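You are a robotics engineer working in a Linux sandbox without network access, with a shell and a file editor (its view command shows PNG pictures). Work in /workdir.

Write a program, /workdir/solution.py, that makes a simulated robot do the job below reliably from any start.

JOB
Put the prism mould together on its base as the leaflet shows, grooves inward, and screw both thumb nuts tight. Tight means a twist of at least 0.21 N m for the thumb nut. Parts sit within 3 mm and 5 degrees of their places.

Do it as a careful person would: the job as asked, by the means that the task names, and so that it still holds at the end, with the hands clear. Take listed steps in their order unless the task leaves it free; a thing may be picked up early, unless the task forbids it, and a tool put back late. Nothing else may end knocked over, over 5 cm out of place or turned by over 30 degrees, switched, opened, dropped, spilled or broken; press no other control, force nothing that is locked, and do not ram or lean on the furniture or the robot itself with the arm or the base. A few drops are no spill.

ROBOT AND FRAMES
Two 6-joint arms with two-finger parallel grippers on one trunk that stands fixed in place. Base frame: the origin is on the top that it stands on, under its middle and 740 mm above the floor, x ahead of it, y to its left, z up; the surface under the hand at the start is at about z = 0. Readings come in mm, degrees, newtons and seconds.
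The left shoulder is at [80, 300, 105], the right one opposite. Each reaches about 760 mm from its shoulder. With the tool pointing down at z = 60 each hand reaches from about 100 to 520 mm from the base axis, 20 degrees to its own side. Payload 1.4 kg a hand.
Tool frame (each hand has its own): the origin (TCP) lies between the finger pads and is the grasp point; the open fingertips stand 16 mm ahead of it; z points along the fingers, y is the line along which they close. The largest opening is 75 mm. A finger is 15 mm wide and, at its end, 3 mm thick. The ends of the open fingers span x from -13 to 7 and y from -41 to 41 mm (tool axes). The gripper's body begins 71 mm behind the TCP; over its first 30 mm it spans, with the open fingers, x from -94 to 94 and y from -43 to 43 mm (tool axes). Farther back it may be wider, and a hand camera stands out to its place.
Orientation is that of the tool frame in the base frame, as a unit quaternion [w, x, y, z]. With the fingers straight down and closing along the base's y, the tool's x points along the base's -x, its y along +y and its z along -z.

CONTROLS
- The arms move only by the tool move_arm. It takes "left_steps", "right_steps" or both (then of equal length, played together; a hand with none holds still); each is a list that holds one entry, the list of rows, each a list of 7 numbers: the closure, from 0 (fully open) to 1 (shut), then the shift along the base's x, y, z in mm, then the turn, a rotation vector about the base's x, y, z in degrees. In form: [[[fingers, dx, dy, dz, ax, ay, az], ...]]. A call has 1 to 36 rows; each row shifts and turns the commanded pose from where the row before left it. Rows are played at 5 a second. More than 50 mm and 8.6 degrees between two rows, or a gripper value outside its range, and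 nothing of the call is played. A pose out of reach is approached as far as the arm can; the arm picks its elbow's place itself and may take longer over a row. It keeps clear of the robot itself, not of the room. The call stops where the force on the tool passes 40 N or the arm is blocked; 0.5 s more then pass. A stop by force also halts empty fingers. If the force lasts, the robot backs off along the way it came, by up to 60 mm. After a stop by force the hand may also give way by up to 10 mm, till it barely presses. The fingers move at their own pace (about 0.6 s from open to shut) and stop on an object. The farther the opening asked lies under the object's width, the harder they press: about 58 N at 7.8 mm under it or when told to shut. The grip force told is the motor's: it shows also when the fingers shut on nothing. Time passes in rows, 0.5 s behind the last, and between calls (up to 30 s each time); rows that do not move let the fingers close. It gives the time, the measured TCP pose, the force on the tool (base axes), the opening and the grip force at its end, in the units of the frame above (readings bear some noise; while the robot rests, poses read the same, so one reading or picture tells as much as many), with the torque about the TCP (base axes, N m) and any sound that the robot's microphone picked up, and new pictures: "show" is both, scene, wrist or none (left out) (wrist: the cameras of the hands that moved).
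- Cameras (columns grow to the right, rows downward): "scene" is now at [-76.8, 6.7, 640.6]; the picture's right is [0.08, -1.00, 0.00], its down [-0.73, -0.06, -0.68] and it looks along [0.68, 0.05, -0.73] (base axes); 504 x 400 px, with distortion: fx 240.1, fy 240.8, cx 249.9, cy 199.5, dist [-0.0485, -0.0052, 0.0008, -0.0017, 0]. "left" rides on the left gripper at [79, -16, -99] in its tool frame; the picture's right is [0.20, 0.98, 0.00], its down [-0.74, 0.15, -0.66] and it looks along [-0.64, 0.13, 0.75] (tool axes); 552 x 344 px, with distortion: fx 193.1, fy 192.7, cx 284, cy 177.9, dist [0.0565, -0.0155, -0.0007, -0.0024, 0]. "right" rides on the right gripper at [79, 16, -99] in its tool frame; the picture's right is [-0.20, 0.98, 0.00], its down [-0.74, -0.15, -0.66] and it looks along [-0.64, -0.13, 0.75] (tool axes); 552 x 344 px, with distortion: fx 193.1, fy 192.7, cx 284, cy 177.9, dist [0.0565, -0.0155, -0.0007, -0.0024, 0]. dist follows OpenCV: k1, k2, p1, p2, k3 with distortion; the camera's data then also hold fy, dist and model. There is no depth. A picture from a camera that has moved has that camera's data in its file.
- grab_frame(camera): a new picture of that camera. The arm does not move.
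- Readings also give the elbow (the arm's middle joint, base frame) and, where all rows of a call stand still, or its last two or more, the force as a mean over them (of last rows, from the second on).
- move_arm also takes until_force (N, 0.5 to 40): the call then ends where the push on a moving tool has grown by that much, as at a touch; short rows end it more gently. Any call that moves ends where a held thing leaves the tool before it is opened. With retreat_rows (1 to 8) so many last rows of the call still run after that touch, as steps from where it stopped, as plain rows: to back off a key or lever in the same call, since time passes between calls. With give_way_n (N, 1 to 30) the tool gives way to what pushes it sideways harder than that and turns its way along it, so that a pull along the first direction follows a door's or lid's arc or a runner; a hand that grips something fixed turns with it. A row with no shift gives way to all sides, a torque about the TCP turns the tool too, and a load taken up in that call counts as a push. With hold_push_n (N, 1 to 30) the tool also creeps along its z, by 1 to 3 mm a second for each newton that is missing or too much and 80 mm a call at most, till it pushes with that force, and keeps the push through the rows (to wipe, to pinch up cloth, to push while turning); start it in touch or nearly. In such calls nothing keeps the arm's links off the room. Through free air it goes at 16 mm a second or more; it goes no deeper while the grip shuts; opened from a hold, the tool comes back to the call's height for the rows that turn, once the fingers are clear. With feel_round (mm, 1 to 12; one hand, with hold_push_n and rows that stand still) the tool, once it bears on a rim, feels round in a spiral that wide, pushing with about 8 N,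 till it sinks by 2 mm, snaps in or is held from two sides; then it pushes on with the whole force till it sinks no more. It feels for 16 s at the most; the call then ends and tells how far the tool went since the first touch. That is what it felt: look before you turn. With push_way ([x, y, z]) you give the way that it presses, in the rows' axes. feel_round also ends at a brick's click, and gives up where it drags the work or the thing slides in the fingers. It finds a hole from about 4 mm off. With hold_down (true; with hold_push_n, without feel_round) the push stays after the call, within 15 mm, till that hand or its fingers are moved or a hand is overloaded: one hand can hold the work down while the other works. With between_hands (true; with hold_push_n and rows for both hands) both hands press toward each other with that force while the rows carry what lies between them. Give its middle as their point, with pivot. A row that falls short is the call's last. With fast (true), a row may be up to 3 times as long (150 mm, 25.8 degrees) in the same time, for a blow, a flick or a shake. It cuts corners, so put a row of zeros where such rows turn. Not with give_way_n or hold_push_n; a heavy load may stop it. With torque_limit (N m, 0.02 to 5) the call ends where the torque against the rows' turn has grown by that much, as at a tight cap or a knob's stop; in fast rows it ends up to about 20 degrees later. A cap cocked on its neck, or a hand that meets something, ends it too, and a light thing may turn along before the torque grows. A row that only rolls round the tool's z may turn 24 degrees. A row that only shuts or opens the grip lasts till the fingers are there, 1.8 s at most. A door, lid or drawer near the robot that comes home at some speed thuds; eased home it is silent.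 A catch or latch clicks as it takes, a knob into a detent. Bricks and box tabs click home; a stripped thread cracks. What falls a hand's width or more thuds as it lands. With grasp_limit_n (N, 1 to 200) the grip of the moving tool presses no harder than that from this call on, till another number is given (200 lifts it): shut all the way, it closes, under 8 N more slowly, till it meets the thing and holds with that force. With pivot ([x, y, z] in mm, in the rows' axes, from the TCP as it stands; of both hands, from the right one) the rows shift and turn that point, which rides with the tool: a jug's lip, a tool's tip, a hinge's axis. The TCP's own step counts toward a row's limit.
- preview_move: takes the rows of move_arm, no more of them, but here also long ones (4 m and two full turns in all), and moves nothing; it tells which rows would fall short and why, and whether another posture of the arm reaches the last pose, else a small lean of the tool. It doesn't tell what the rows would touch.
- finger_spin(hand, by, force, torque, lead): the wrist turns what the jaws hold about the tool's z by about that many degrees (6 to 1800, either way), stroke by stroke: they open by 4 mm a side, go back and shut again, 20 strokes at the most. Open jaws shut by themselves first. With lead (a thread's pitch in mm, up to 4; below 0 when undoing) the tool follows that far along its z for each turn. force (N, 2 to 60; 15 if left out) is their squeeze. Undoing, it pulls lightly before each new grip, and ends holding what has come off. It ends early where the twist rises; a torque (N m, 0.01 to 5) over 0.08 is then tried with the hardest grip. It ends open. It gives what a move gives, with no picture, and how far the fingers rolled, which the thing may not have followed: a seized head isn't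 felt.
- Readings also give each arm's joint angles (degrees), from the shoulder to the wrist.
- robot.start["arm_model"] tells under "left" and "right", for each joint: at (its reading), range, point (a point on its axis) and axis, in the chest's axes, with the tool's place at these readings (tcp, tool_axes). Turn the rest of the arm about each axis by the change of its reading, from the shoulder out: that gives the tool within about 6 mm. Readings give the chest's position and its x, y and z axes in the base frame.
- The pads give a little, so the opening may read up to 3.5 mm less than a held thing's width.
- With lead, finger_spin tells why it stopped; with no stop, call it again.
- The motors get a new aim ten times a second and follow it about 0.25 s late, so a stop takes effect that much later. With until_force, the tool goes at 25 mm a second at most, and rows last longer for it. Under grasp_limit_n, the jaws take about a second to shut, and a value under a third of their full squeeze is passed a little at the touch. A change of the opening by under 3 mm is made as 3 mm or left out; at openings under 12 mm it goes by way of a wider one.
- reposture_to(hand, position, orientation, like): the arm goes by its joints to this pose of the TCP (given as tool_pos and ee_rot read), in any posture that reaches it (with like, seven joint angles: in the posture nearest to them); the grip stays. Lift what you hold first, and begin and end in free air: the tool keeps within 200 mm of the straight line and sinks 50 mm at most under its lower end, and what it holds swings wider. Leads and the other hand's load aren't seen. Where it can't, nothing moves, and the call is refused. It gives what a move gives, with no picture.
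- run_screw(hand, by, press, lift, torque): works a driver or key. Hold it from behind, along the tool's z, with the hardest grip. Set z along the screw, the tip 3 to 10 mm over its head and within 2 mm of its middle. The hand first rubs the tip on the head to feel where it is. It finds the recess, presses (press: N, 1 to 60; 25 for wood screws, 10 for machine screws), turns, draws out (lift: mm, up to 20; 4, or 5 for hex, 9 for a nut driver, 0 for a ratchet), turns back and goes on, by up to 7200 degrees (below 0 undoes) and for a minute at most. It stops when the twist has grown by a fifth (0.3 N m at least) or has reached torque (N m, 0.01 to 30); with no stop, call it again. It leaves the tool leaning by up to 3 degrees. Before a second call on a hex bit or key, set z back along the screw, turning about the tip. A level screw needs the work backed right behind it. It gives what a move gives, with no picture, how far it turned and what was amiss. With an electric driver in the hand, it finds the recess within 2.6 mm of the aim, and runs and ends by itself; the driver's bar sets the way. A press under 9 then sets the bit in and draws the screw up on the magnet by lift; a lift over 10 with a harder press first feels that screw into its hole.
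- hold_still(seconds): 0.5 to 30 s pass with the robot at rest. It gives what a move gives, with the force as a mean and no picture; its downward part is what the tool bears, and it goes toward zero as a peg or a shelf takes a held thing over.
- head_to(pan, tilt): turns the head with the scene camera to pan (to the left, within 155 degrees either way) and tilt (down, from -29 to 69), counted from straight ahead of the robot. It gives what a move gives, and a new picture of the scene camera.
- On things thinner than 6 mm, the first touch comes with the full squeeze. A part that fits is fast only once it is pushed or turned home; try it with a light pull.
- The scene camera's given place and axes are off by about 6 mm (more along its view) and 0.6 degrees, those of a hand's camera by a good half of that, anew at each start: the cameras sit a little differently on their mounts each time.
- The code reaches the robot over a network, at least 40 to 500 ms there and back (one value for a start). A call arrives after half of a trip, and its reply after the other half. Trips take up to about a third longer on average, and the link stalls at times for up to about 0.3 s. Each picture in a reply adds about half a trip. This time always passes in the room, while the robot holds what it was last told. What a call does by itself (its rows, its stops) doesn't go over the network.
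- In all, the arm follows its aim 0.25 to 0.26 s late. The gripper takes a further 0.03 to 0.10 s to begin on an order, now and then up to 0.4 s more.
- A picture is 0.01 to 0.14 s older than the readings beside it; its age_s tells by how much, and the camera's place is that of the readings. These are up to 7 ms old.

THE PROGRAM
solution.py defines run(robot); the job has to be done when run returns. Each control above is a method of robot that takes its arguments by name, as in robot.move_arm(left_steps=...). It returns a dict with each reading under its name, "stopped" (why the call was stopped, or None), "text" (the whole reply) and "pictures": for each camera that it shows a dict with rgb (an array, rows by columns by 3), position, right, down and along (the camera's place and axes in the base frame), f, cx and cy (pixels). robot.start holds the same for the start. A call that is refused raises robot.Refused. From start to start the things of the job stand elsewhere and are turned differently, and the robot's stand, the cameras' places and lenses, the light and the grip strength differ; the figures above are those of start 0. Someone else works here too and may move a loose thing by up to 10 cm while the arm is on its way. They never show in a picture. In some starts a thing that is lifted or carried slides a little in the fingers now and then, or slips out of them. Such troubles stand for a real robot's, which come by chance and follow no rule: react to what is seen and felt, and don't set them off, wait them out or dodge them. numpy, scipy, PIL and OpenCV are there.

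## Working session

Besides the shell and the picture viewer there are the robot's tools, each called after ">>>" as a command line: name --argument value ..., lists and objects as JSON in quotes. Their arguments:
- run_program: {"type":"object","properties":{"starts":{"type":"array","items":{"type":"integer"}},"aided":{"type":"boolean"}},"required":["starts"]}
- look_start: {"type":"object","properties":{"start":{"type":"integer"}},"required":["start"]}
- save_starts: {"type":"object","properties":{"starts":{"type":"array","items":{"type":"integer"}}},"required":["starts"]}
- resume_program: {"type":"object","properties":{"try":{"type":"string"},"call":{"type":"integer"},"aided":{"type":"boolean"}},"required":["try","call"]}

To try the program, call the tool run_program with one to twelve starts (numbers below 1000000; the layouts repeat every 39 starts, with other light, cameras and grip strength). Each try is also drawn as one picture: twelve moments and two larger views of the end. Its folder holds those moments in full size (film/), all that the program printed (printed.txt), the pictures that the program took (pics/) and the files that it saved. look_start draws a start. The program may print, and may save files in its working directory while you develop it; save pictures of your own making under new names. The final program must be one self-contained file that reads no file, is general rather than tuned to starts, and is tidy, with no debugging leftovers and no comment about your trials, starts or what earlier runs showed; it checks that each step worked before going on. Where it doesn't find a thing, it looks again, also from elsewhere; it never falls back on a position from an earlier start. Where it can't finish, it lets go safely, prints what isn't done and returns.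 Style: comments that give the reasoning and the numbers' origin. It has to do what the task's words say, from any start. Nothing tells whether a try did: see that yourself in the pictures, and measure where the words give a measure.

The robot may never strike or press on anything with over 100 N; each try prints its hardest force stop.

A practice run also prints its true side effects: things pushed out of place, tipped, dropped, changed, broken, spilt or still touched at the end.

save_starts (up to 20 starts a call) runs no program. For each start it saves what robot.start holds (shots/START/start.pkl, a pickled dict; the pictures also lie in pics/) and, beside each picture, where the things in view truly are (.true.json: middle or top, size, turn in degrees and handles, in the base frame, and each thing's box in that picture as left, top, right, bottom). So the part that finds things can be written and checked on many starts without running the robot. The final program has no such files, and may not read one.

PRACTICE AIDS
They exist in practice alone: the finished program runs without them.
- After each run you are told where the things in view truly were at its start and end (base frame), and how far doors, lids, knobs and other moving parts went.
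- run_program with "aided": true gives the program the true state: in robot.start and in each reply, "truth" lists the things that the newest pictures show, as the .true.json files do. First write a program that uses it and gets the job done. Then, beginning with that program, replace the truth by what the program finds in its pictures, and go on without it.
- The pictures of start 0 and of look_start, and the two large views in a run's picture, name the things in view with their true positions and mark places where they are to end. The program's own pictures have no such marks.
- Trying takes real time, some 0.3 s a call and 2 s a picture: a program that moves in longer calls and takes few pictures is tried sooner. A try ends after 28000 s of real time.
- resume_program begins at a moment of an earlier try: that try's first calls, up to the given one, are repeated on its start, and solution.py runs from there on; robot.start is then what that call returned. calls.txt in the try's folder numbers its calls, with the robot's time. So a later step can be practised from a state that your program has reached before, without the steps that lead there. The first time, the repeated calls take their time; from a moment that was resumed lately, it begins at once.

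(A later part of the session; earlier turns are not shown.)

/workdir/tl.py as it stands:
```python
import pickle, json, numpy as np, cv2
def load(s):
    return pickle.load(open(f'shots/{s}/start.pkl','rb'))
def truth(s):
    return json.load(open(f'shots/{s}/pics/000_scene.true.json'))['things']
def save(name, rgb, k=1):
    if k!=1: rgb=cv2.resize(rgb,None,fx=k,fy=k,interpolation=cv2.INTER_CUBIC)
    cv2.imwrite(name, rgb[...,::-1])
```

View /workdir/v/a.png

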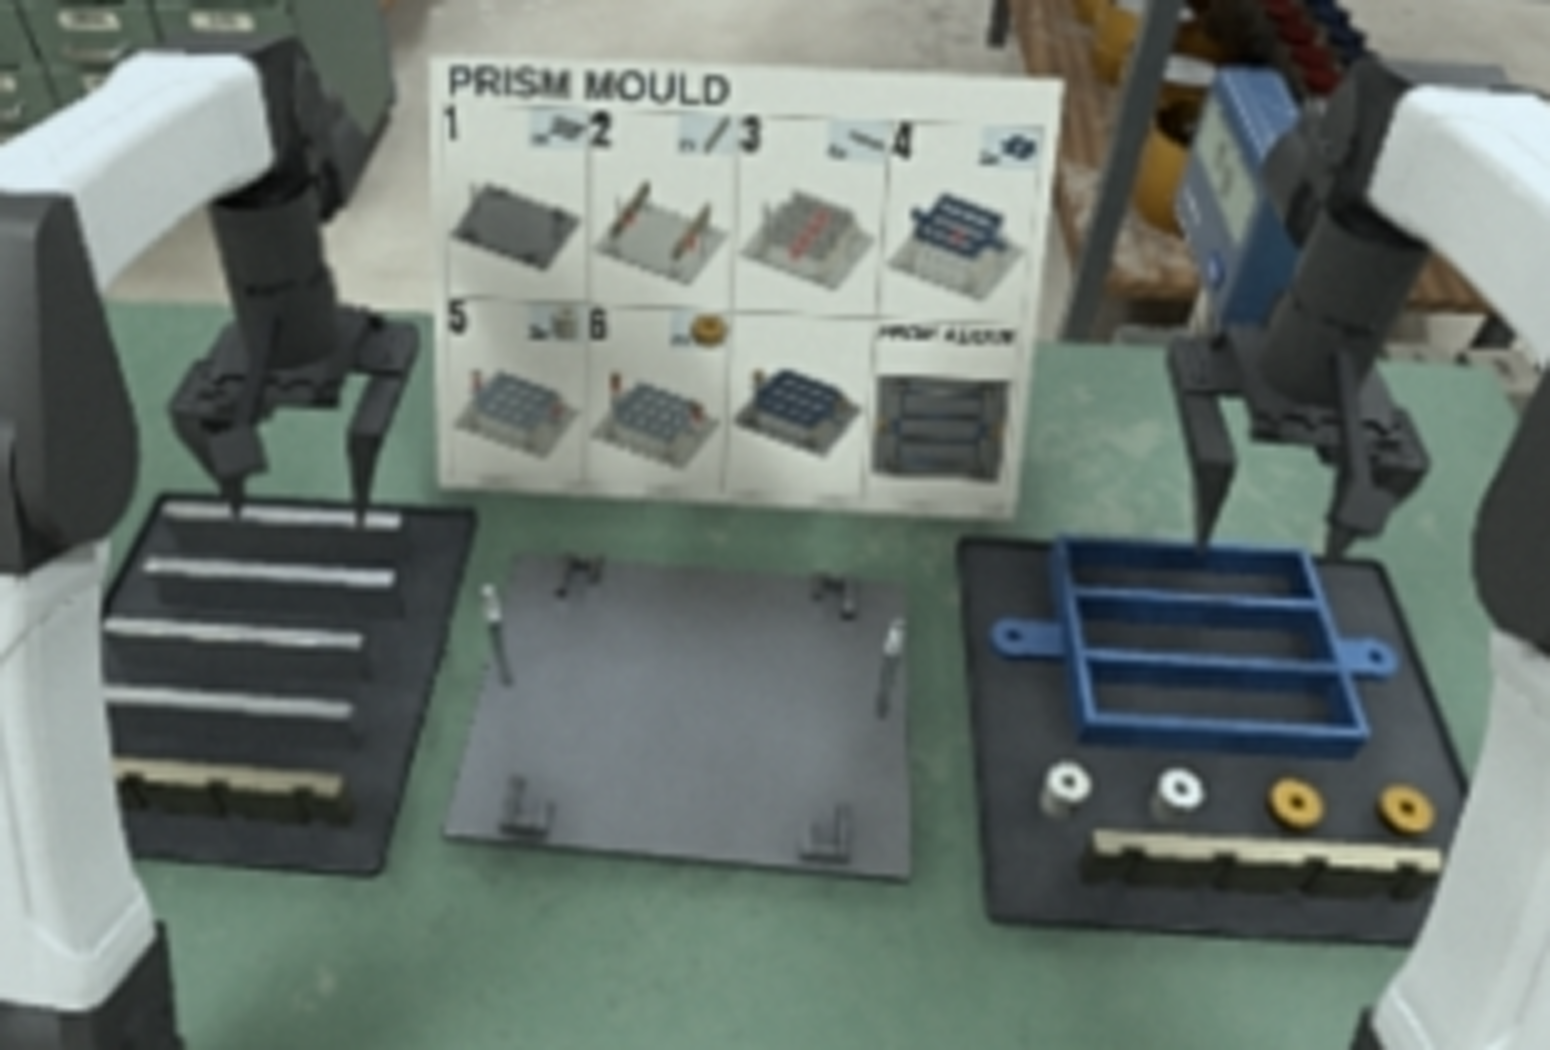

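```bash
cd /workdir; python3 -c "
from tl import *
print(truth(1)[-3:])
for s in range(39):
    t=truth(s)
    d=load(s)
    print(s, d['head pan, tilt'],d['pictures']['scene']['f'],d['pictures']['left']['f'],d['pictures']['right']['f'],' | '.join('%s %d,%d,%s'%(x['name'].split()[-1][:4],x['centre'][0],x['centre'][1],x.get('yaw')) for x in t if x['name'].split()[-1] not in ('leaflet',)).replace('.0',''))
ims=[load(s)['pictures']['scene']['rgb'] for s in range(12)]
ims=[cv2.resize(i,(504,400)) for i in ims]
save('v/b.png', np.vstack([np.hstack(ims[i*4:i*4+4]) for i in range(3)]))
"
```

```text
[{'name': 'wall tray', 'centre': [295.0, 380.0, 6.0], 'size': [240.0, 280.0, 12.0], 'yaw': -90.0, 'tilt': 0, 'foot_top_z': [0.0, 12.0], 'box': [81, 150, 182, 230]}, {'name': 'prism mould leaflet', 'centre': [555.0, 90.0, 133.0], 'size': [420.0, 193.0, 265.0], 'yaw': -90.0, 'tilt': 0, 'foot_top_z': [0.0, 265.0], 'box': [157, 47, 306, 153]}, {'name': 'platform scale tare button', 'centre': [790.0, -343.0, -5.0], 'handles': [[790.0, -341.0, -5.0]], 'moves': 'slides', 'axis': [0.0, -1.0, 0.0], 'now': -0.0, 'shut_open': [0.0, 2.0]}]
0 [4.6, 47.2] 240.1 193.1 193.1 base 336,44,-91 | wall 290,326,-90 | wall 340,334,-90 | wall 390,326,-90 | wall 440,334,-90 | plat 240,330,0 | plat 238,-280,0 | hopp 398,-280,-90 | coll 283,-180,-90 | coll 283,-245,-90 | nut 283,-315,-90 | nut 283,-380,-90 | tray 345,330,-90 | tray 345,-280,-90
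1 [2.8, 59.1] 237.0 193.1 193.1 base 311,82,-93 | wall 240,376,-90 | wall 290,384,-90 | wall 340,376,-90 | wall 393,361,-98 | plat 190,380,0 | plat 188,-230,0 | hopp 348,-230,-90 | coll 233,-130,-90 | coll 233,-195,-90 | nut 233,-265,-90 | nut 233,-330,-90 | tray 295,-230,-90 | tray 295,380,-90 | butt 790,-343,None
2 [3.6, 47.9] 239.4 193.1 193.1 base 307,91,-89 | wall 240,376,-90 | wall 290,384,-90 | wall 340,376,-90 | wall 390,384,-90 | plat 190,380,0 | plat 188,-230,0 | hopp 348,-230,-90 | coll 233,-130,-90 | coll 233,-195,-90 | nut 233,-265,-90 | nut 233,-330,-90 | tray 295,-230,-90 | tray 295,380,-90 | butt 790,-343,None
3 [9.7, 50.3] 257.9 193.1 193.1 base 282,79,-92 | wall 240,376,-90 | wall 290,384,-90 | wall 340,376,-90 | wall 390,384,-90 | plat 190,380,0 | plat 188,-230,0 | hopp 348,-230,-90 | coll 225,-143,59 | coll 233,-195,-90 | nut 233,-265,-90 | nut 233,-330,-90 | tray 295,-230,-90 | tray 295,380,-90 | butt 790,-343,None
4 [1.9, 55.5] 249.6 193.1 193.1 base 315,49,-93 | wall 290,326,-90 | wall 340,334,-90 | wall 390,326,-90 | wall 440,334,-90 | plat 240,330,0 | plat 238,-280,0 | hopp 398,-280,-90 | coll 287,-206,167 | coll 283,-245,-90 | nut 283,-315,-90 | nut 283,-380,-90 | tray 345,330,-90 | tray 345,-280,-90
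5 [-0.4, 62.4] 242.4 193.1 193.1 base 311,51,-92 | wall 290,326,-90 | wall 340,334,-90 | wall 390,326,-90 | wall 440,334,-90 | plat 240,330,0 | plat 238,-280,0 | hopp 398,-280,-90 | coll 283,-180,-90 | coll 283,-245,-90 | nut 283,-315,-90 | nut 283,-380,-90 | tray 345,330,-90 | tray 345,-280,-90
6 [1.7, 55.6] 263.1 193.1 193.1 base 311,48,-88 | wall 290,326,-90 | wall 340,334,-90 | wall 390,326,-90 | wall 440,334,-90 | plat 240,330,0 | plat 238,-280,0 | hopp 398,-280,-90 | coll 273,-197,28 | coll 283,-245,-90 | nut 283,-315,-90 | nut 283,-380,-90 | tray 345,330,-90 | tray 345,-280,-90
7 [12.9, 64.2] 240.4 193.1 193.1 base 282,86,-90 | wall 240,376,-90 | wall 290,384,-90 | wall 340,376,-90 | wall 390,384,-90 | plat 190,380,0 | plat 188,-230,0 | hopp 348,-230,-90 | coll 242,-122,-67 | coll 233,-195,-90 | nut 233,-265,-90 | nut 233,-330,-90 | tray 295,-230,-90 | tray 295,380,-90 | butt 790,-343,None
8 [5.1, 67.0] 237.4 193.1 193.1 base 306,47,-89 | wall 290,326,-90 | wall 340,334,-90 | wall 381,304,102 | wall 440,334,-90 | plat 240,330,0 | plat 238,-280,0 | hopp 398,-280,-90 | coll 283,-180,-90 | coll 283,-245,-90 | nut 283,-315,-90 | nut 283,-380,-90 | tray 345,330,-90 | tray 345,-280,-90
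9 [7.1, 58.3] 271.7 193.1 193.1 base 268,83,-95 | wall 240,376,-90 | wall 290,384,-90 | wall 340,376,-90 | wall 390,384,-90 | plat 190,380,0 | plat 188,-230,0 | hopp 348,-230,-90 | coll 227,-112,35 | coll 233,-195,-90 | nut 233,-265,-90 | nut 233,-330,-90 | tray 295,-230,-90 | tray 295,380,-90 | butt 790,-343,None
10 [7.1, 57.9] 265.6 193.1 193.1 base 277,86,-97 | wall 240,376,-90 | wall 290,384,-90 | wall 340,376,-90 | wall 390,384,-90 | plat 190,380,0 | plat 188,-230,0 | hopp 348,-230,-90 | coll 234,-116,134 | coll 233,-195,-90 | nut 233,-265,-90 | nut 233,-330,-90 | tray 295,-230,-90 | tray 295,380,-90 | butt 790,-343,None
11 [3.6, 53.1] 288.2 193.1 193.1 base 309,38,-87 | wall 290,326,-90 | wall 340,334,-90 | wall 390,326,-90 | wall 440,334,-90 | plat 240,330,0 | plat 238,-280,0 | hopp 398,-280,-90 | coll 283,-180,-90 | coll 283,-245,-90 | nut 283,-315,-90 | nut 283,-380,-90 | tray 345,330,-90 | tray 345,-280,-90
12 [6.3, 61.1] 260.2 193.1 193.1 base 279,81,-89 | wall 240,376,-90 | wall 290,384,-90 | wall 340,376,-90 | wall 405,405,-95 | plat 190,380,0 | plat 188,-230,0 | hopp 348,-230,-90 | coll 233,-130,-90 | coll 233,-195,-90 | nut 233,-265,-90 | nut 233,-330,-90 | tray 295,-230,-90 | tray 295,380,-90 | butt 790,-343,None
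13 [3.1, 58.4] 252.7 193.1 193.1 base 312,48,-88 | wall 290,326,-90 | wall 340,334,-90 | wall 390,326,-90 | wall 435,314,-94 | plat 240,330,0 | plat 238,-280,0 | hopp 398,-280,-90 | coll 283,-180,-90 | coll 283,-245,-90 | nut 283,-315,-90 | nut 283,-380,-90 | tray 345,-280,-90 | tray 345,330,-90
14 [6.8, 55.1] 287.0 193.1 193.1 base 323,77,-93 | wall 290,376,-90 | wall 340,384,-90 | wall 390,376,-90 | wall 440,384,-90 | plat 240,380,0 | plat 238,-230,0 | hopp 398,-230,-90 | coll 283,-130,-90 | coll 283,-195,-90 | nut 283,-265,-90 | nut 283,-330,-90 | tray 345,-230,-90 | tray 345,380,-90 | note 440,-715,None
15 [6.9, 53.5] 276.5 193.1 193.1 base 347,81,-85 | wall 290,376,-90 | wall 340,384,-90 | wall 390,376,-90 | wall 440,384,-90 | plat 240,380,0 | plat 238,-230,0 | hopp 398,-230,-90 | coll 283,-130,-90 | coll 283,-195,-90 | nut 283,-265,-90 | nut 283,-330,-90 | tray 345,-230,-90 | tray 345,380,-90 | note 440,-715,None
16 [0.2, 45.4] 241.5 193.1 193.1 base 311,37,-96 | wall 290,326,-90 | wall 340,334,-90 | wall 390,326,-90 | wall 440,334,-90 | plat 240,330,0 | plat 238,-280,0 | hopp 398,-280,-90 | coll 283,-180,-90 | coll 283,-245,-90 | nut 283,-315,-90 | nut 283,-380,-90 | tray 345,330,-90 | tray 345,-280,-90
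17 [6.8, 54.5] 259.7 193.1 193.1 base 315,79,-89 | wall 240,376,-90 | wall 290,384,-90 | wall 340,376,-90 | wall 390,384,-90 | plat 190,380,0 | plat 188,-230,0 | hopp 348,-230,-90 | coll 233,-130,-90 | coll 233,-195,-90 | nut 233,-265,-90 | nut 233,-330,-90 | tray 295,-230,-90 | tray 295,380,-90 | butt 790,-343,None
18 [2.7, 53.5] 247.0 193.1 193.1 base 359,44,-94 | wall 290,326,-90 | wall 340,334,-90 | wall 390,326,-90 | wall 440,334,-90 | plat 240,330,0 | plat 238,-280,0 | hopp 398,-280,-90 | coll 283,-180,-90 | coll 283,-245,-90 | nut 283,-315,-90 | nut 283,-380,-90 | tray 345,330,-90 | tray 345,-280,-90
19 [4.1, 60.7] 244.2 193.1 193.1 base 324,52,-90 | wall 290,326,-90 | wall 340,334,-90 | wall 390,326,-90 | wall 448,301,-86 | plat 240,330,0 | plat 238,-280,0 | hopp 398,-280,-90 | coll 283,-180,-90 | coll 283,-245,-90 | nut 283,-380,-90 | tray 345,330,-90 | tray 345,-280,-90
20 [2.9, 45.9] 284.4 193.1 193.1 base 363,43,-93 | wall 290,326,-90 | wall 340,334,-90 | wall 390,326,-90 | wall 440,334,-90 | plat 240,330,0 | plat 238,-280,0 | hopp 398,-280,-90 | coll 283,-180,-90 | coll 283,-245,-90 | nut 283,-315,-90 | nut 283,-380,-90 | tray 345,330,-90 | tray 345,-280,-90
21 [3.9, 55.6] 266.7 193.1 193.1 base 350,49,-88 | wall 290,326,-90 | wall 340,334,-90 | wall 390,326,-90 | wall 440,334,-90 | plat 240,330,0 | plat 238,-280,0 | hopp 398,-280,-90 | coll 295,-179,95 | coll 283,-245,-90 | nut 283,-315,-90 | nut 283,-380,-90 | tray 345,330,-90 | tray 345,-280,-90
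22 [7.6, 53.4] 242.7 193.1 193.1 base 264,89,-97 | wall 240,376,-90 | wall 290,384,-90 | wall 340,376,-90 | wall 390,384,-90 | plat 190,380,0 | plat 188,-230,0 | hopp 348,-230,-90 | coll 233,-130,-90 | coll 233,-195,-90 | nut 233,-265,-90 | nut 233,-330,-90 | tray 295,-230,-90 | tray 295,380,-90 | butt 790,-343,None
23 [4.7, 57.3] 268.1 193.1 193.1 base 338,54,-91 | wall 290,326,-90 | wall 340,334,-90 | wall 390,326,-90 | wall 440,334,-90 | plat 240,330,0 | plat 238,-280,0 | hopp 398,-280,-90 | coll 289,-205,-69 | coll 283,-245,-90 | nut 283,-315,-90 | nut 283,-380,-90 | tray 345,330,-90 | tray 345,-280,-90
24 [8.6, 53.8] 285.6 193.1 193.1 base 272,82,-86 | wall 240,376,-90 | wall 290,384,-90 | wall 340,376,-90 | wall 390,384,-90 | plat 190,380,0 | plat 188,-230,0 | hopp 348,-230,-90 | coll 233,-159,-173 | coll 233,-195,-90 | nut 233,-265,-90 | nut 233,-330,-90 | tray 295,-230,-90 | tray 295,380,-90 | butt 790,-343,None
25 [5.4, 61.8] 249.9 193.1 193.1 base 288,78,-88 | wall 240,376,-90 | wall 290,384,-90 | wall 340,376,-90 | wall 390,384,-90 | plat 190,380,0 | plat 188,-230,0 | hopp 348,-230,-90 | coll 233,-157,93 | coll 233,-195,-90 | nut 233,-265,-90 | nut 233,-330,-90 | tray 295,-230,-90 | tray 295,380,-90 | butt 790,-343,None
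26 [9.5, 59.2] 245.9 193.1 193.1 base 271,80,-95 | wall 240,376,-90 | wall 290,384,-90 | wall 340,376,-90 | wall 389,413,-106 | plat 190,380,0 | plat 188,-230,0 | hopp 348,-230,-90 | coll 233,-130,-90 | coll 233,-195,-90 | nut 233,-265,-90 | nut 233,-330,-90 | tray 295,-230,-90 | tray 295,380,-90 | butt 790,-343,None
27 [2.7, 58.2] 264.6 193.1 193.1 base 344,29,-94 | wall 290,326,-90 | wall 340,334,-90 | wall 390,326,-90 | wall 440,334,-90 | plat 240,330,0 | plat 238,-280,0 | hopp 398,-280,-90 | coll 283,-180,-90 | coll 283,-245,-90 | nut 283,-315,-90 | nut 283,-380,-90 | tray 345,330,-90 | tray 345,-280,-90
28 [0.3, 55.1] 255.5 193.1 193.1 base 322,34,-94 | wall 290,326,-90 | wall 347,356,92 | wall 390,326,-90 | wall 440,334,-90 | plat 240,330,0 | plat 238,-280,0 | hopp 398,-280,-90 | coll 270,-195,-92 | coll 283,-245,-90 | nut 283,-315,-90 | nut 283,-380,-90 | tray 345,330,-90 | tray 345,-280,-90
29 [1.7, 55.1] 253.6 193.1 193.1 base 327,52,-94 | wall 290,326,-90 | wall 340,334,-90 | wall 390,326,-90 | wall 440,334,-90 | plat 240,330,0 | plat 238,-280,0 | hopp 398,-280,-90 | coll 283,-180,-90 | coll 283,-245,-90 | nut 283,-315,-90 | nut 283,-380,-90 | tray 345,330,-90 | tray 345,-280,-90
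30 [7.8, 50.6] 252.4 193.1 193.1 base 277,91,-99 | wall 240,376,-90 | wall 290,384,-90 | wall 340,376,-90 | wall 390,384,-90 | plat 190,380,0 | plat 188,-230,0 | hopp 348,-230,-90 | coll 233,-149,66 | coll 233,-195,-90 | nut 233,-265,-90 | nut 233,-330,-90 | tray 295,-230,-90 | tray 295,380,-90 | butt 790,-343,None
31 [8.1, 57.2] 243.5 193.1 193.1 base 319,51,-93 | wall 290,326,-90 | wall 340,334,-90 | wall 390,326,-90 | wall 440,334,-90 | plat 240,330,0 | plat 238,-280,0 | hopp 398,-280,-90 | coll 283,-180,-90 | coll 283,-245,-90 | nut 283,-315,-90 | nut 283,-380,-90 | tray 345,330,-90 | tray 345,-280,-90
32 [1.9, 55.9] 278.0 193.1 193.1 base 307,48,-84 | wall 290,326,-90 | wall 340,334,-90 | wall 390,326,-90 | wall 440,334,-90 | plat 240,330,0 | plat 238,-280,0 | hopp 398,-280,-90 | coll 296,-194,146 | coll 283,-245,-90 | nut 283,-315,-90 | nut 283,-380,-90 | tray 345,330,-90 | tray 345,-280,-90
33 [2.6, 55.2] 291.2 193.1 193.1 base 338,49,-85 | wall 290,326,-90 | wall 340,334,-90 | wall 390,326,-90 | wall 440,334,-90 | plat 240,330,0 | plat 238,-280,0 | hopp 398,-280,-90 | coll 293,-176,-139 | coll 283,-245,-90 | nut 283,-315,-90 | nut 283,-380,-90 | tray 345,330,-90 | tray 345,-280,-90
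34 [1.2, 57.5] 287.0 193.1 193.1 base 325,49,-89 | wall 290,326,-90 | wall 340,334,-90 | wall 390,326,-90 | wall 440,334,-90 | plat 240,330,0 | plat 238,-280,0 | hopp 398,-280,-90 | coll 288,-165,160 | coll 283,-245,-90 | nut 283,-315,-90 | nut 283,-380,-90 | tray 345,330,-90 | tray 345,-280,-90
35 [3.8, 57.2] 251.1 193.1 193.1 base 303,55,-91 | wall 290,326,-90 | wall 340,334,-90 | wall 390,326,-90 | wall 445,359,72 | plat 240,330,0 | plat 238,-280,0 | hopp 398,-280,-90 | coll 278,-205,30 | coll 283,-245,-90 | nut 283,-315,-90 | nut 283,-380,-90 | tray 345,330,-90 | tray 345,-280,-90
36 [3.6, 53.9] 270.8 193.1 193.1 base 346,41,-93 | wall 290,326,-90 | wall 340,334,-90 | wall 390,326,-90 | wall 440,334,-90 | plat 240,330,0 | plat 238,-280,0 | hopp 398,-280,-90 | coll 283,-180,-90 | coll 283,-245,-90 | nut 283,-315,-90 | nut 283,-380,-90 | tray 345,330,-90 | tray 345,-280,-90
37 [6.4, 58.1] 272.4 193.1 193.1 base 288,78,-88 | wall 240,376,-90 | wall 290,384,-90 | wall 340,376,-90 | wall 404,362,-79 | plat 190,380,0 | plat 188,-230,0 | hopp 348,-230,-90 | coll 233,-130,-90 | coll 233,-195,-90 | nut 233,-265,-90 | nut 233,-330,-90 | tray 295,380,-90 | tray 295,-230,-90 | butt 790,-343,None
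38 [0.9, 57.1] 288.3 193.1 193.1 base 331,41,-91 | wall 290,326,-90 | wall 340,334,-90 | wall 390,326,-90 | wall 432,360,91 | plat 240,330,0 | plat 238,-280,0 | hopp 398,-280,-90 | coll 283,-180,-90 | coll 283,-245,-90 | nut 283,-315,-90 | nut 283,-380,-90 | tray 345,330,-90 | tray 345,-280,-90
```

View /workdir/v/b.png

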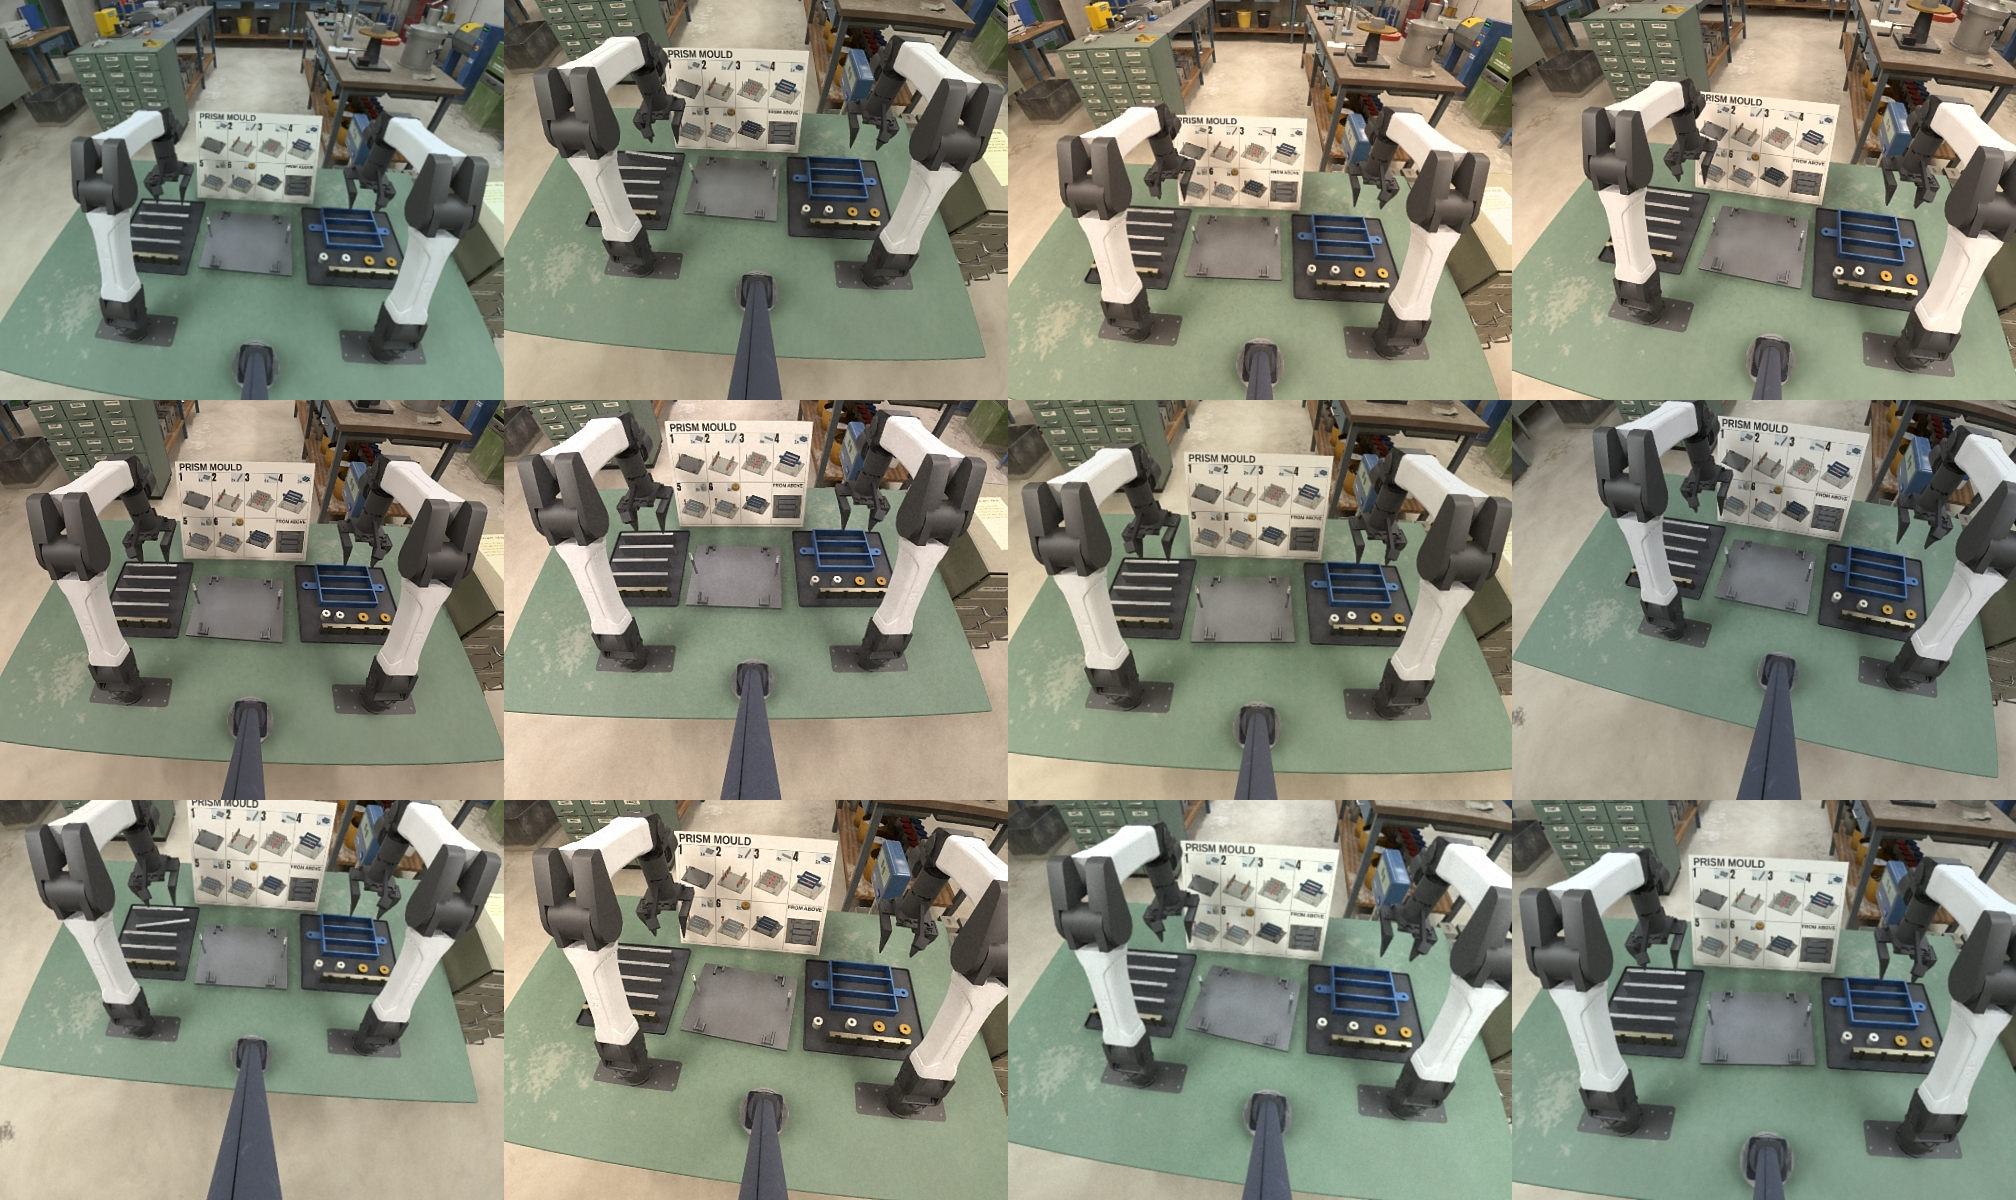

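```bash
cd /workdir; cat > solution.py <<'EOF'
import numpy as np, pickle, os, sys, time
from scipy.spatial.transform import Rotation as Rot
LOG=[]
def quatR(q): return Rot.from_quat([q[1],q[2],q[3],q[0]]).as_matrix()
DOWN=np.diag([-1.,1,-1])
def ori(yaw=0,pitch=0,roll=0):
    return Rot.from_euler('z',yaw,degrees=True).as_matrix()@Rot.from_euler('y',pitch,degrees=True).as_matrix()@Rot.from_euler('x',roll,degrees=True).as_matrix()@DOWN
def run(robot):
    print(os.getcwd(), sys.version, os.path.exists('/workdir/tl.py'))
    last=[robot.start]
    cmd={h:[np.array(robot.start[h+'_tool_pos']),quatR(robot.start[h+'_ee_rot'])] for h in ('left','right')}
    def go(h,p,R,g=0,show='wrist',tag=''):
        p0,R0=cmd[h]
        d=np.array(p,float)-p0; w=Rot.from_matrix(R@R0.T).as_rotvec(degrees=True)
        n=int(max(2,np.ceil(np.linalg.norm(d)/25),np.ceil(np.linalg.norm(w)/6)))
        rows=[[g,*map(float,d/n),*map(float,w/n)]]*n+[[g,0,0,0,0,0,0]]*2
        kw={h+'_steps':[rows]}
        if show: kw['show']=show
        r=robot.move_arm(**kw)
        cmd[h]=[np.array(p,float),R]
        LOG.append((tag,h,np.array(p,float),R,r))
        e=Rot.from_matrix(quatR(r[h+'_ee_rot'])@R.T).as_rotvec(degrees=True)
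        print(tag,h,p,'err',np.round(np.array(r[h+'_tool_pos'])-p,1),np.round(e,1),r[h+'_force'],r[h+'_joint angles'],r['stopped'],r['t'])
        last[0]=r
        return r
    r=go('left',cmd['left'][0],cmd['left'][1],tag='zero')
    print(r['text']); print(r.keys()); print(r.get('truth'))
    go('left',[330,300,140],ori(),show=None)
    go('left',[260,330,90],ori(),tag='plateL')
    go('left',[230,330,70],ori(0,-15),tag='plateL')
    go('left',[240,300,90],ori(-60,0),tag='plateL')
    go('left',[240,300,90],ori(-90,0),tag='plateL')
    go('left',[340,300,100],ori(-90,0),tag='walls')
    go('left',[336,100,170],ori(-90,0),tag='base')
    go('left',[336,44,170],ori(-45,0),tag='base')
    go('left',[336,44,170],ori(0,0),tag='base')
    go('left',[300,44,130],ori(0,15),tag='base')
    go('left',[260,128,70],ori(0,0),tag='holder')
    go('left',[260,128,50],ori(0,10),tag='holder')
    go('left',[260,100,50],ori(-40,10),tag='holder')
    go('left',[260,100,140],ori(-40,10),show=None)
    go('left',[340,160,130],ori(0,0),tag='stud')
    go('left',[430,120,130],ori(0,0),show=None)
    go('left',[430,110,50],ori(0,0),tag='holder')
    go('left',[430,110,150],ori(0,0),show=None)
    go('left',[450,130,230],ori(0,-45),tag='leaflet')
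    go('left',[450,130,140],ori(0,-45),tag='leaflet')
    go('left',[450,-10,230],ori(-10,-45),tag='leaflet')
    go('left',[450,-10,140],ori(-10,-45),tag='leaflet')
    go('left',[350,300,200],ori(0,0),show=None)
    go('right',[380,-280,160],ori(0,10),tag='hopper')
    go('right',[300,-210,70],ori(0,0),tag='collar')
    go('right',[300,-345,70],ori(0,0),tag='nut')
    go('right',[240,-280,80],ori(0,0),tag='plateR')
    go('right',[390,-180,80],ori(0,0),tag='ear')
    go('right',[390,-250,120],ori(90,0),tag='hopper')
    go('right',[390,-250,120],ori(90,0),g=1,tag='shut')
    r=robot.head_to(pan=0,tilt=57); LOG.append(('head',None,None,None,r)); print(r['text'])
    pickle.dump(LOG,open('log.pkl','wb'))
EOF
```

```text
(no output)
```

>>> run_program --starts '[0]' --aided true

```text
start 0: the program ran to its end; ended at 63 s after 32 calls; force stops 0; side effects: none; picture: runs/004_start0/film.png
truly, at the start (base frame, mm): prism mould base middle [336.0, 44.0, 51.0], turned -91.0 degrees; mould wall middle [290.0, 326.0, 24.0], turned -90.0 degrees; mould wall middle [340.0, 334.0, 24.0], turned -90.0 degrees; mould wall middle [390.0, 326.0, 24.0], turned -90.0 degrees; mould wall middle [440.0, 334.0, 24.0], turned -90.0 degrees; grooved end plate middle [240.0, 330.0, 24.0], turned 0.0 degrees; grooved end plate middle [238.0, -280.0, 24.0], turned 0.0 degrees; filling hopper middle [398.0, -280.0, 18.0], turned -90.0 degrees; spacer collar middle [283.0, -180.0, 16.0], turned -90.0 degrees; spacer collar middle [283.0, -245.0, 16.0], turned -90.0 degrees; thumb nut middle [283.0, -315.0, 12.0], turned -90.0 degrees; thumb nut middle [283.0, -380.0, 12.0], turned -90.0 degrees; wall tray middle [345.0, 330.0, 6.0], turned -90.0 degrees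; hopper tray middle [345.0, -280.0, 6.0], turned -90.0 degrees; prism mould leaflet middle [606.0, 36.0, 133.0], turned -90.0 degrees
truly, at the end (base frame, mm): prism mould base middle [335.0, 44.0, 51.0], turned -91.0 degrees; mould wall middle [290.0, 326.0, 24.0], turned -90.0 degrees; mould wall middle [340.0, 334.0, 24.0], turned -90.0 degrees; mould wall middle [390.0, 326.0, 24.0], turned -90.0 degrees; mould wall middle [440.0, 334.0, 24.0], turned -90.0 degrees; grooved end plate middle [240.0, 330.0, 24.0], turned 0.0 degrees; grooved end plate middle [238.0, -280.0, 24.0], turned 0.0 degrees; filling hopper middle [398.0, -280.0, 18.0], turned -90.0 degrees; spacer collar middle [283.0, -180.0, 16.0], turned -90.0 degrees; spacer collar middle [283.0, -245.0, 16.0], turned -90.0 degrees; thumb nut middle [283.0, -315.0, 12.0], turned -90.0 degrees; thumb nut middle [283.0, -380.0, 12.0], turned -90.0 degrees; hopper tray middle [345.0, -280.0, 6.0], turned -90.0 degrees; wall tray middle [345.0, 330.0, 6.0], turned -90.0 degrees; prism mould leaflet middle [606.0, 36.0, 133.0], turned -90.0 degrees
truly, parts that move: chest of test sheets this monday drawer slides from 0 (shut) to 260 (open) mm: 0 at the start, 0 to 0 on the way, 0 at the end
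0, 150] err [22.6 74.4 15.2] [  6.1  -9.9 -67.4] [-4.3, 1.8, -2.8] [22.3, 30.3, 0.0, 57.0, 82.4, 93.8, -45.6] None 34.2
leaflet left [450, 130, 230] err [27.3 72.9  7.9] [ 51.1  -8.2 -43.4] [3.5, -0.8, 1.8] [25.2, -1.2, 0.0, 99.0, 30.7, 110.3, -51.6] None 36.7
leaflet left [450, 130, 140] err [24.4 73.6 21.9] [ 51.1  -9.9 -42.5] [0.3, -0.2, 1.5] [25.3, -1.9, 0.0, 118.4, 10.1, 110.5, -51.6] None 38.5
leaflet left [450, -10, 230] err [22.7 75.7 12.8] [ 49.7 -18.8 -43.5] [-2.3, 3.3, -1.6] [42.0, 10.3, 0.0, 86.4, 31.8, 115.8, -48.5] None 40.9
leaflet left [450, -10, 140] err [23.9 73.3 22.1] [ 49.6 -18.8 -43.2] [0.8, -0.1, 1.4] [42.2, 11.5, 0.0, 103.5, 13.5, 116.0, -48.4] None 42.7
 left [350, 300, 200] err [21.8 74.  13.7] [  7.7  -8.9 -66.7] [-3.4, 0.3, -2.7] [-5.7, 5.8, 0.0, 78.5, 84.6, 90.3, -72.7] None 46.5
hopper right [380, -280, 160] err [ 13.7 -11.5 -23.7] [ 0.6 -7.9 -0. ] [-3.7, -0.1, -2.1] [1.0, 26.2, 0.0, 70.1, 85.8, 89.4, 1.0] None 47.3
collar right [300, -210, 70] err [ 10.6  -8.7 -26.5] [ 0.7 -4.4  0.3] [3.3, -0.7, 0.2] [15.8, 6.1, 0.0, 116.5, 53.0, 90.5, 15.4] None 49.5
nut right [300, -345, 70] err [  6.6  -7.9 -26.6] [ 0.1 -4.8 -0.6] [-0.1, 0.5, 0.6] [-11.0, 3.8, 0.0, 118.9, 52.7, 89.0, -10.3] None 51.6
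plateR right [240, -280, 80] err [ 18.5  -8.9 -24.3] [ 1.1 -6.7  0.2] [1.5, -0.9, -0.2] [2.1, -10.8, 0.0, 129.5, 54.6, 89.2, 1.9] None 53.4
ear right [390, -180, 80] err [ 11.4 -11.6 -23.9] [ 1.3 -6.3  0.1] [-3.3, -1.9, -1.1] [16.0, 23.6, 0.0, 91.0, 59.0, 90.6, 15.8] None 56.0
hopper right [390, -250, 120] err [ 17.3  -7.8 -28.7] [ 5.2 -0.  -0.6] [3.1, 1.0, 0.7] [11.5, 18.2, 0.0, 90.3, 70.5, 84.8, -77.8] None 60.0
shut right [390, -250, 120] err [ 17.   -7.9 -29.2] [ 5.2  0.2 -0.2] [3.8, 1.0, 1.4] [11.5, 18.2, 0.0, 90.4, 70.5, 84.8, -78.1] None 61.8
t: 63.0
left_tool_pos: [372.8, 374.4, 214.8]
left_ee_rot: [0.075, 0.549, 0.83, 0.064]
left_force: [-2.1, -1.4, -2.3]
left_torque: [0.02, -0.01, 0.03]
left_grip_width: 74.9
left_grip_force: 0.0
left_joint angles: [-5.8, 5.9, 0.0, 78.1, 84.7, 90.2, -72.8]
left_elbow: [107.1, 305.0, 368.0]
right_tool_pos: [406.9, -258.0, 90.8]
right_ee_rot: [0.031, -0.705, 0.708, 0.033]
right_force: [3.7, 0.3, 0.3]
right_torque: [-0.03, -0.02, -0.04]
right_grip_width: 0.0
right_grip_force: 37.6
right_joint angles: [11.5, 18.2, 0.0, 90.5, 70.5, 84.8, -78.1]
right_elbow: [160.0, -279.9, 356.1]
chest position: [-0.2, 0.0, 104.9]
chest axes: [[1.0, 0.0, 0.0], [0.0, 1.0, 0.0], [0.0, 0.0, 1.0]]
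head pan, tilt: [-0.1, 57.0]
```

```bash
cd /workdir; ls runs/004_start0 runs/004_start0/pics | head -80; cut -c1-260 runs/004_start0/printed.txt | head -48; cat runs/004_start0/calls.txt | cut -c1-200 | head
```

```text
runs/004_start0:
calls.txt
film
film.png
log.pkl
pics
printed.txt
solution.py

runs/004_start0/pics:
000_left.json
000_left.png
000_right.json
000_right.png
000_scene.json
000_scene.png
001_left.json
001_left.png
003_left.json
003_left.png
004_left.json
004_left.png
006_left.json
006_left.png
007_left.json
007_left.png
009_left.json
009_left.png
010_left.json
010_left.png
011_left.json
011_left.png
013_left.json
013_left.png
014_left.json
014_left.png
015_left.json
015_left.png
016_left.json
016_left.png
018_left.json
018_left.png
020_left.json
020_left.png
023_left.json
023_left.png
026_left.json
026_left.png
027_left.json
027_left.png
028_left.json
028_left.png
030_left.json
030_left.png
033_right.json
033_right.png
034_right.json
034_right.png
035_right.json
035_right.png
037_right.json
037_right.png
038_right.json
038_right.png
039_right.json
039_right.png
041_right.json
041_right.png
042_scene.json
042_scene.png
/workdir/runs/004_start0 3.13.15 (main, Aug  5 2026, 12:25:43) [GCC 15.3.0] True
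zero left [396.8 293.  109.2] err [ 0.  -0.3  0. ] [0. 0. 0.] [0.0, -0.4, -0.2] [0.7, 25.1, 0.0, 77.6, 78.1, 89.0, 0.8] None 1.4
t: 1.4
left_tool_pos: [396.8, 292.7, 109.2]
left_ee_rot: [-0.007, -0.002, 1.0, -0.009]
left_force: [0.0, -0.4, -0.2]
left_mean force: [0.08, -0.18, 0.25]
left_torque: [-0.01, 0.0, 0.02]
left_grip_width: 74.9
left_grip_force: 0.0
left_joint angles: [0.7, 25.1, 0.0, 77.6, 78.1, 89.0, 0.8]
left_elbow: [192.0, 298.1, 343.9]
right_tool_pos: [398.8, -294.0, 120.9]
right_ee_rot: [-0.009, 0.002, 1.0, 0.005]
right_force: [1.4, -0.9, 0.2]
right_mean force: [0.21, 0.06, 0.13]
right_torque: [-0.02, 0.03, 0.01]
right_grip_width: 74.9
right_grip_force: 0.1
right_joint angles: [0.6, 25.9, 0.0, 73.8, 81.3, 89.4, 0.8]
right_elbow: [195.1, -297.9, 343.2]
left joints allow a turn about the tool's z of: [120.0, -120.0]
chest position: [-0.2, 0.0, 104.9]
chest axes: [[1.0, 0.0, 0.0], [0.0, 1.0, 0.0], [0.0, 0.0, 1.0]]
head pan, tilt: [4.6, 47.2]
dict_keys(['stopped', 'text', 't', 'left_tool_pos', 'left_ee_rot', 'left_force', 'left_mean force', 'left_torque', 'left_grip_width', 'left_grip_force', 'left_joint angles', 'left_elbow', 'right_tool_pos', 'right_ee_rot', 'right_force', 'right_mean force', 'ri
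[{'name': 'prism mould base', 'centre': [336.0, 44.0, 51.0], 'size': [270.0, 215.0, 102.0], 'yaw': -91.0, 'tilt': 0, 'foot_top_z': [0.0, 102.0]}, {'name': 'mould wall', 'centre': [290.0, 326.0, 24.0], 'size': [167.0, 10.0, 40.0], 'yaw': -90.0, 'tilt': 0, 'foot
 left [330, 300, 140] err [ 3.9 -4.6 -1.8] [-0.8 -0.1  0.2] [2.3, 1.0, 0.9] [0.4, 10.0, 0.0, 90.6, 79.3, 89.2, 0.6] None 3.0
plateL left [260, 330, 90] err [ 1.9 -3.7  1.3] [-0.8  0.7  0.1] [2.0, -0.3, 0.2] [-6.6, -4.1, 0.0, 116.4, 68.5, 89.3, -6.5] None 4.7
plateL left [230, 330, 70] err [-0.7 -0.8  4.8] [0.4 2.5 0.3] [2.5, -0.7, 1.1] [-9.0, -24.2, 0.0, 134.1, 57.7, 88.5, -8.6] None 5.9
plateL left [240, 300, 90] err [-0.7 -0.8 -2.4] [0.1 0.9 1. ] [-3.4, 1.1, -1.1] [10.7, -13.3, 0.0, 124.9, 69.2, 89.9, -48.2] None 9.1
plateL left [240, 300, 90] err [ 7.  -2.2  2.2] [ 0.2 -0.3  1. ] [2.4, -0.1, 1.2] [14.1, -17.3, 0.0, 126.7, 70.3, 90.3, -74.9] None 11.1
walls left [340, 300, 100] err [-1.  -3.8 -0.8] [0.4 0.1 0.2] [-2.3, 0.0, -2.3] [9.9, 2.9, 0.0, 107.6, 69.6, 90.4, -80.0] None 13.1
base left [336, 100, 170] err [ 4.7 21.1 -8.1] [-0.6 -1.1 -0.5] [-4.7, 1.3, -2.0] [38.6, 18.9, 0.0, 73.9, 86.0, 90.1, -51.9] None 15.5
base left [336, 44, 170] err [ 4.9 71.3 -9.6] [ -0.4  -1.5 -40.1] [-2.8, 2.5, -3.2] [38.8, 20.2, 0.0, 72.4, 85.9, 90.1, -46.3] None 16.5
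base left [336, 44, 170] err [  3.   67.9 -11.7] [  0.1  -1.9 -69. ] [-3.2, 1.9, -2.8] [38.0, 21.9, 0.0, 70.5, 85.7, 90.2, -31.1] None 17.9
base left [300, 44, 130] err [31.5 68.4 20.4] [-10.2 -13.  -68. ] [0.2, -0.5, 0.9] [37.9, 22.0, 0.0, 72.4, 85.7, 88.8, -30.5] None 18.9
holder left [260, 128, 70] err [22.8 69.8 12.6] [  5.8  -8.4 -67.2] [2.0, -1.1, 1.1] [34.1, -4.8, 0.0, 118.9, 58.1, 95.5, -33.7] None 20.9
holder left [260, 128, 50] err [21.8 76.2 11.2] [ -4.3  -9.2 -67.1] [-1.8, 0.7, -1.0] [30.5, 2.2, 0.0, 117.1, 60.3, 91.4, -36.7] None 22.3
holder left [260, 100, 50] err [43.8 80.  14.4] [ -5.5  -6.1 -65.5] [4.8, -0.4, -0.2] [37.6, 2.1, 0.0, 117.2, 58.3, 94.6, -67.8] None 24.7
 left [260, 100, 140] err [25.4 77.3  5.4] [ -8.8  -2.3 -67.1] [0.3, 0.0, -1.3] [38.6, 0.0, 0.0, 100.3, 80.4, 91.3, -68.6] None 26.4
stud left [340, 160, 130] err [16.  73.1 10.1] [  5.7  -8.  -68.3] [-2.8, 0.2, -2.2] [20.8, 4.8, 0.0, 96.3, 70.3, 93.4, -48.0] None 28.8
 left [430, 120, 130] err [21.4 74.1 13.5] [  6.1  -9.5 -67.7] [-4.2, 2.0, -2.3] [21.1, 27.8, 0.0, 65.8, 76.4, 93.5, -47.0] None 30.6
holder left [430, 110, 50] err [25.9 72.8 24. ] [  6.1 -10.3 -67.6] [0.6, -0.8, 0.7] [22.3, 28.3, 0.0, 81.0, 59.9, 93.7, -45.7] None 32.4
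 left [430, 110, 150] err [22.6 74.4 15.2] [  6.1  -9.9 -67.4] [-4.3, 1.8, -2.8] [22.3, 30.3, 0.0, 57.0, 82.4, 93.8, -45.6] None 34.2
leaflet left [450, 130, 230] err [27.3 72.9  7.9] [ 51.1  -8.2 -43.4] [3.5, -0.8, 1.8] [25.2, -1.2, 0.0, 99.0, 30.7, 110.3, -51.6] None 36.7
leaflet left [450, 130, 140] err [24.4 73.6 21.9] [ 51.1  -9.9 -42.5] [0.3, -0.2, 1.5] [25.3, -1.9, 0.0, 118.4, 10.1, 110.5, -51.6] None 38.5
leaflet left [450, -10, 230] err [22.7 75.7 12.8] [ 49.7 -18.8 -43.5] [-2.3, 3.3, -1.6] [42.0, 10.3, 0.0, 86.4, 31.8, 115.8, -48.5] None 40.9
1 1.4 s move_arm
2 3.0 s move_arm
3 4.7 s move_arm
4 5.9 s move_arm
5 9.1 s move_arm
6 11.1 s move_arm
7 13.1 s move_arm
8 15.5 s move_arm
9 16.5 s move_arm
10 17.9 s move_arm
```

View /workdir/runs/004_start0/film.png

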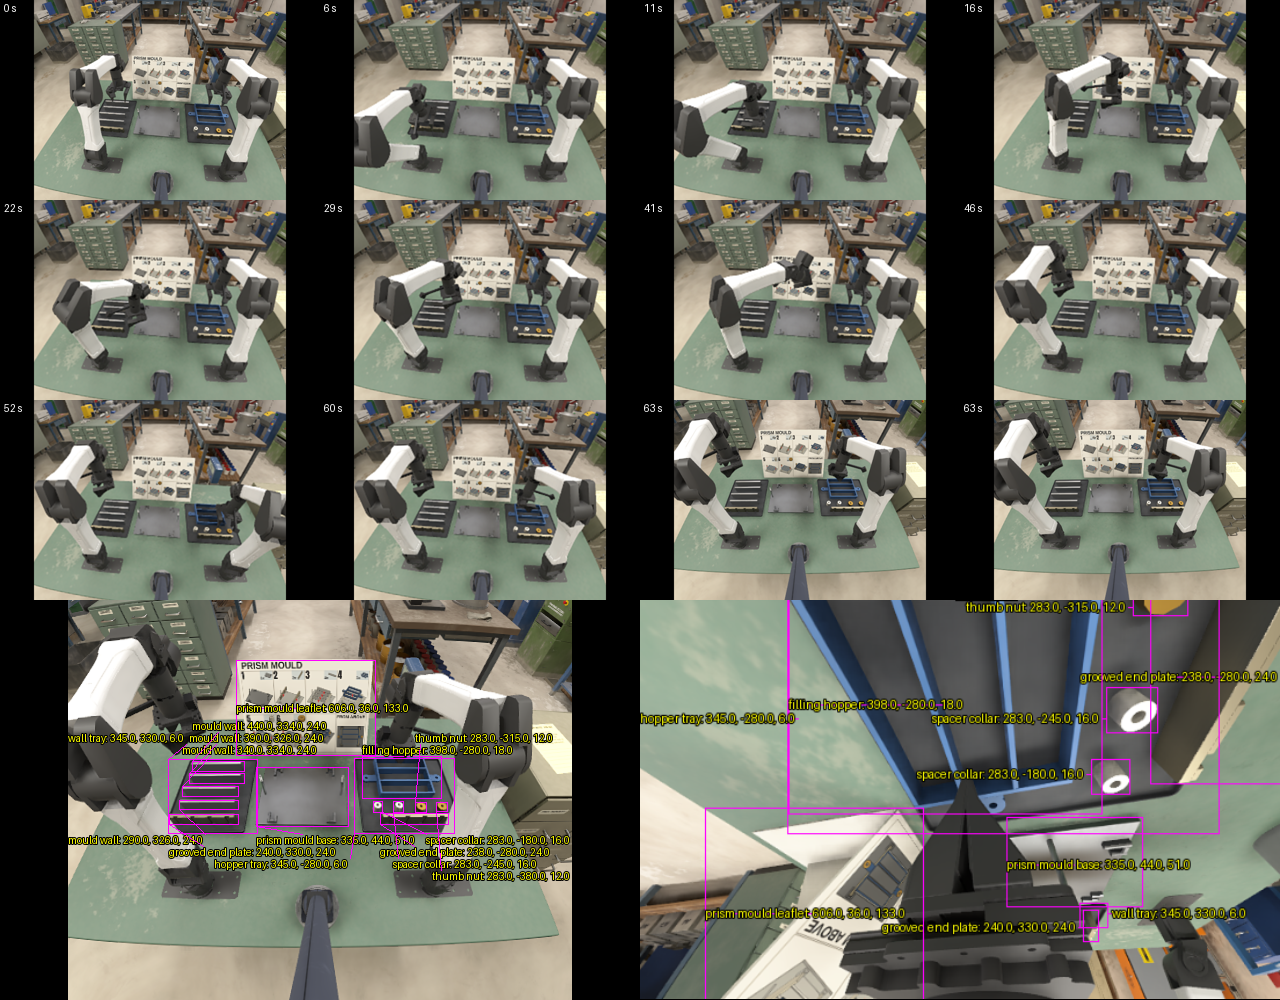

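```bash
cd /workdir; python3 -c "
from tl import *
L=pickle.load(open('runs/004_start0/log.pkl','rb'))
import re
for i,(tag,h,p,R,r) in enumerate(L):
    t=[l for l in r['text'].split('\n') if not re.match(r'(t:|left_|right_|chest|head|left joints|right joints)',l)]
    print(i,tag,t)
ims=[r['pictures'][h]['rgb'] for tag,h,p,R,r in L if h and h in r['pictures']]
print(len(ims))
for k in range(0,len(ims),9):
    g=ims[k:k+9]; g+= [np.zeros_like(ims[0])]*(9-len(g))
    save(f'v/g{k//9}.png', np.vstack([np.hstack(g[i*3:i*3+3]) for i in range(3)]))
" | cut -c1-500
```

```text
0 zero []
1  []
2 plateL []
3 plateL ["left hand out of reach, approached as far as the arm can: row 3 (row 3: the arm would meet the robot's body; short by 3.0 mm and 1.0 degrees)"]
4 plateL []
5 plateL []
6 walls []
7 base ['left hand out of reach, approached as far as the arm can: row 9 (row 9: joint 4 at its end (1 is at the shoulder); short by 25.0 mm and 0.0 degrees)']
8 base ['left hand out of reach, approached as far as the arm can: row 2 (row 2: joint 4 at its end (1 is at the shoulder); short by 8.0 mm and 6.0 degrees)']
9 base ['left hand out of reach, approached as far as the arm can: row 4 (row 4: joint 4 at its end (1 is at the shoulder); short by 3.0 mm and 6.0 degrees)']
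10 base ['left hand out of reach, approached as far as the arm can: row 2 (row 2: joint 4 at its end (1 is at the shoulder); short by 16.0 mm and 5.0 degrees)']
11 holder []
12 holder []
13 holder []
14  []
15 stud []
16  []
17 holder []
18  []
19 leaflet []
20 leaflet []
21 leaflet []
22 leaflet []
23  []
24 hopper ['right hand out of reach, approached as far as the arm can: row 1 (row 1: joint 4 at its end (1 is at the shoulder); short by 6.0 mm and 1.0 degrees)']
25 collar []
26 nut []
27 plateR []
28 ear []
29 hopper []
30 shut []
31 head []
26
```

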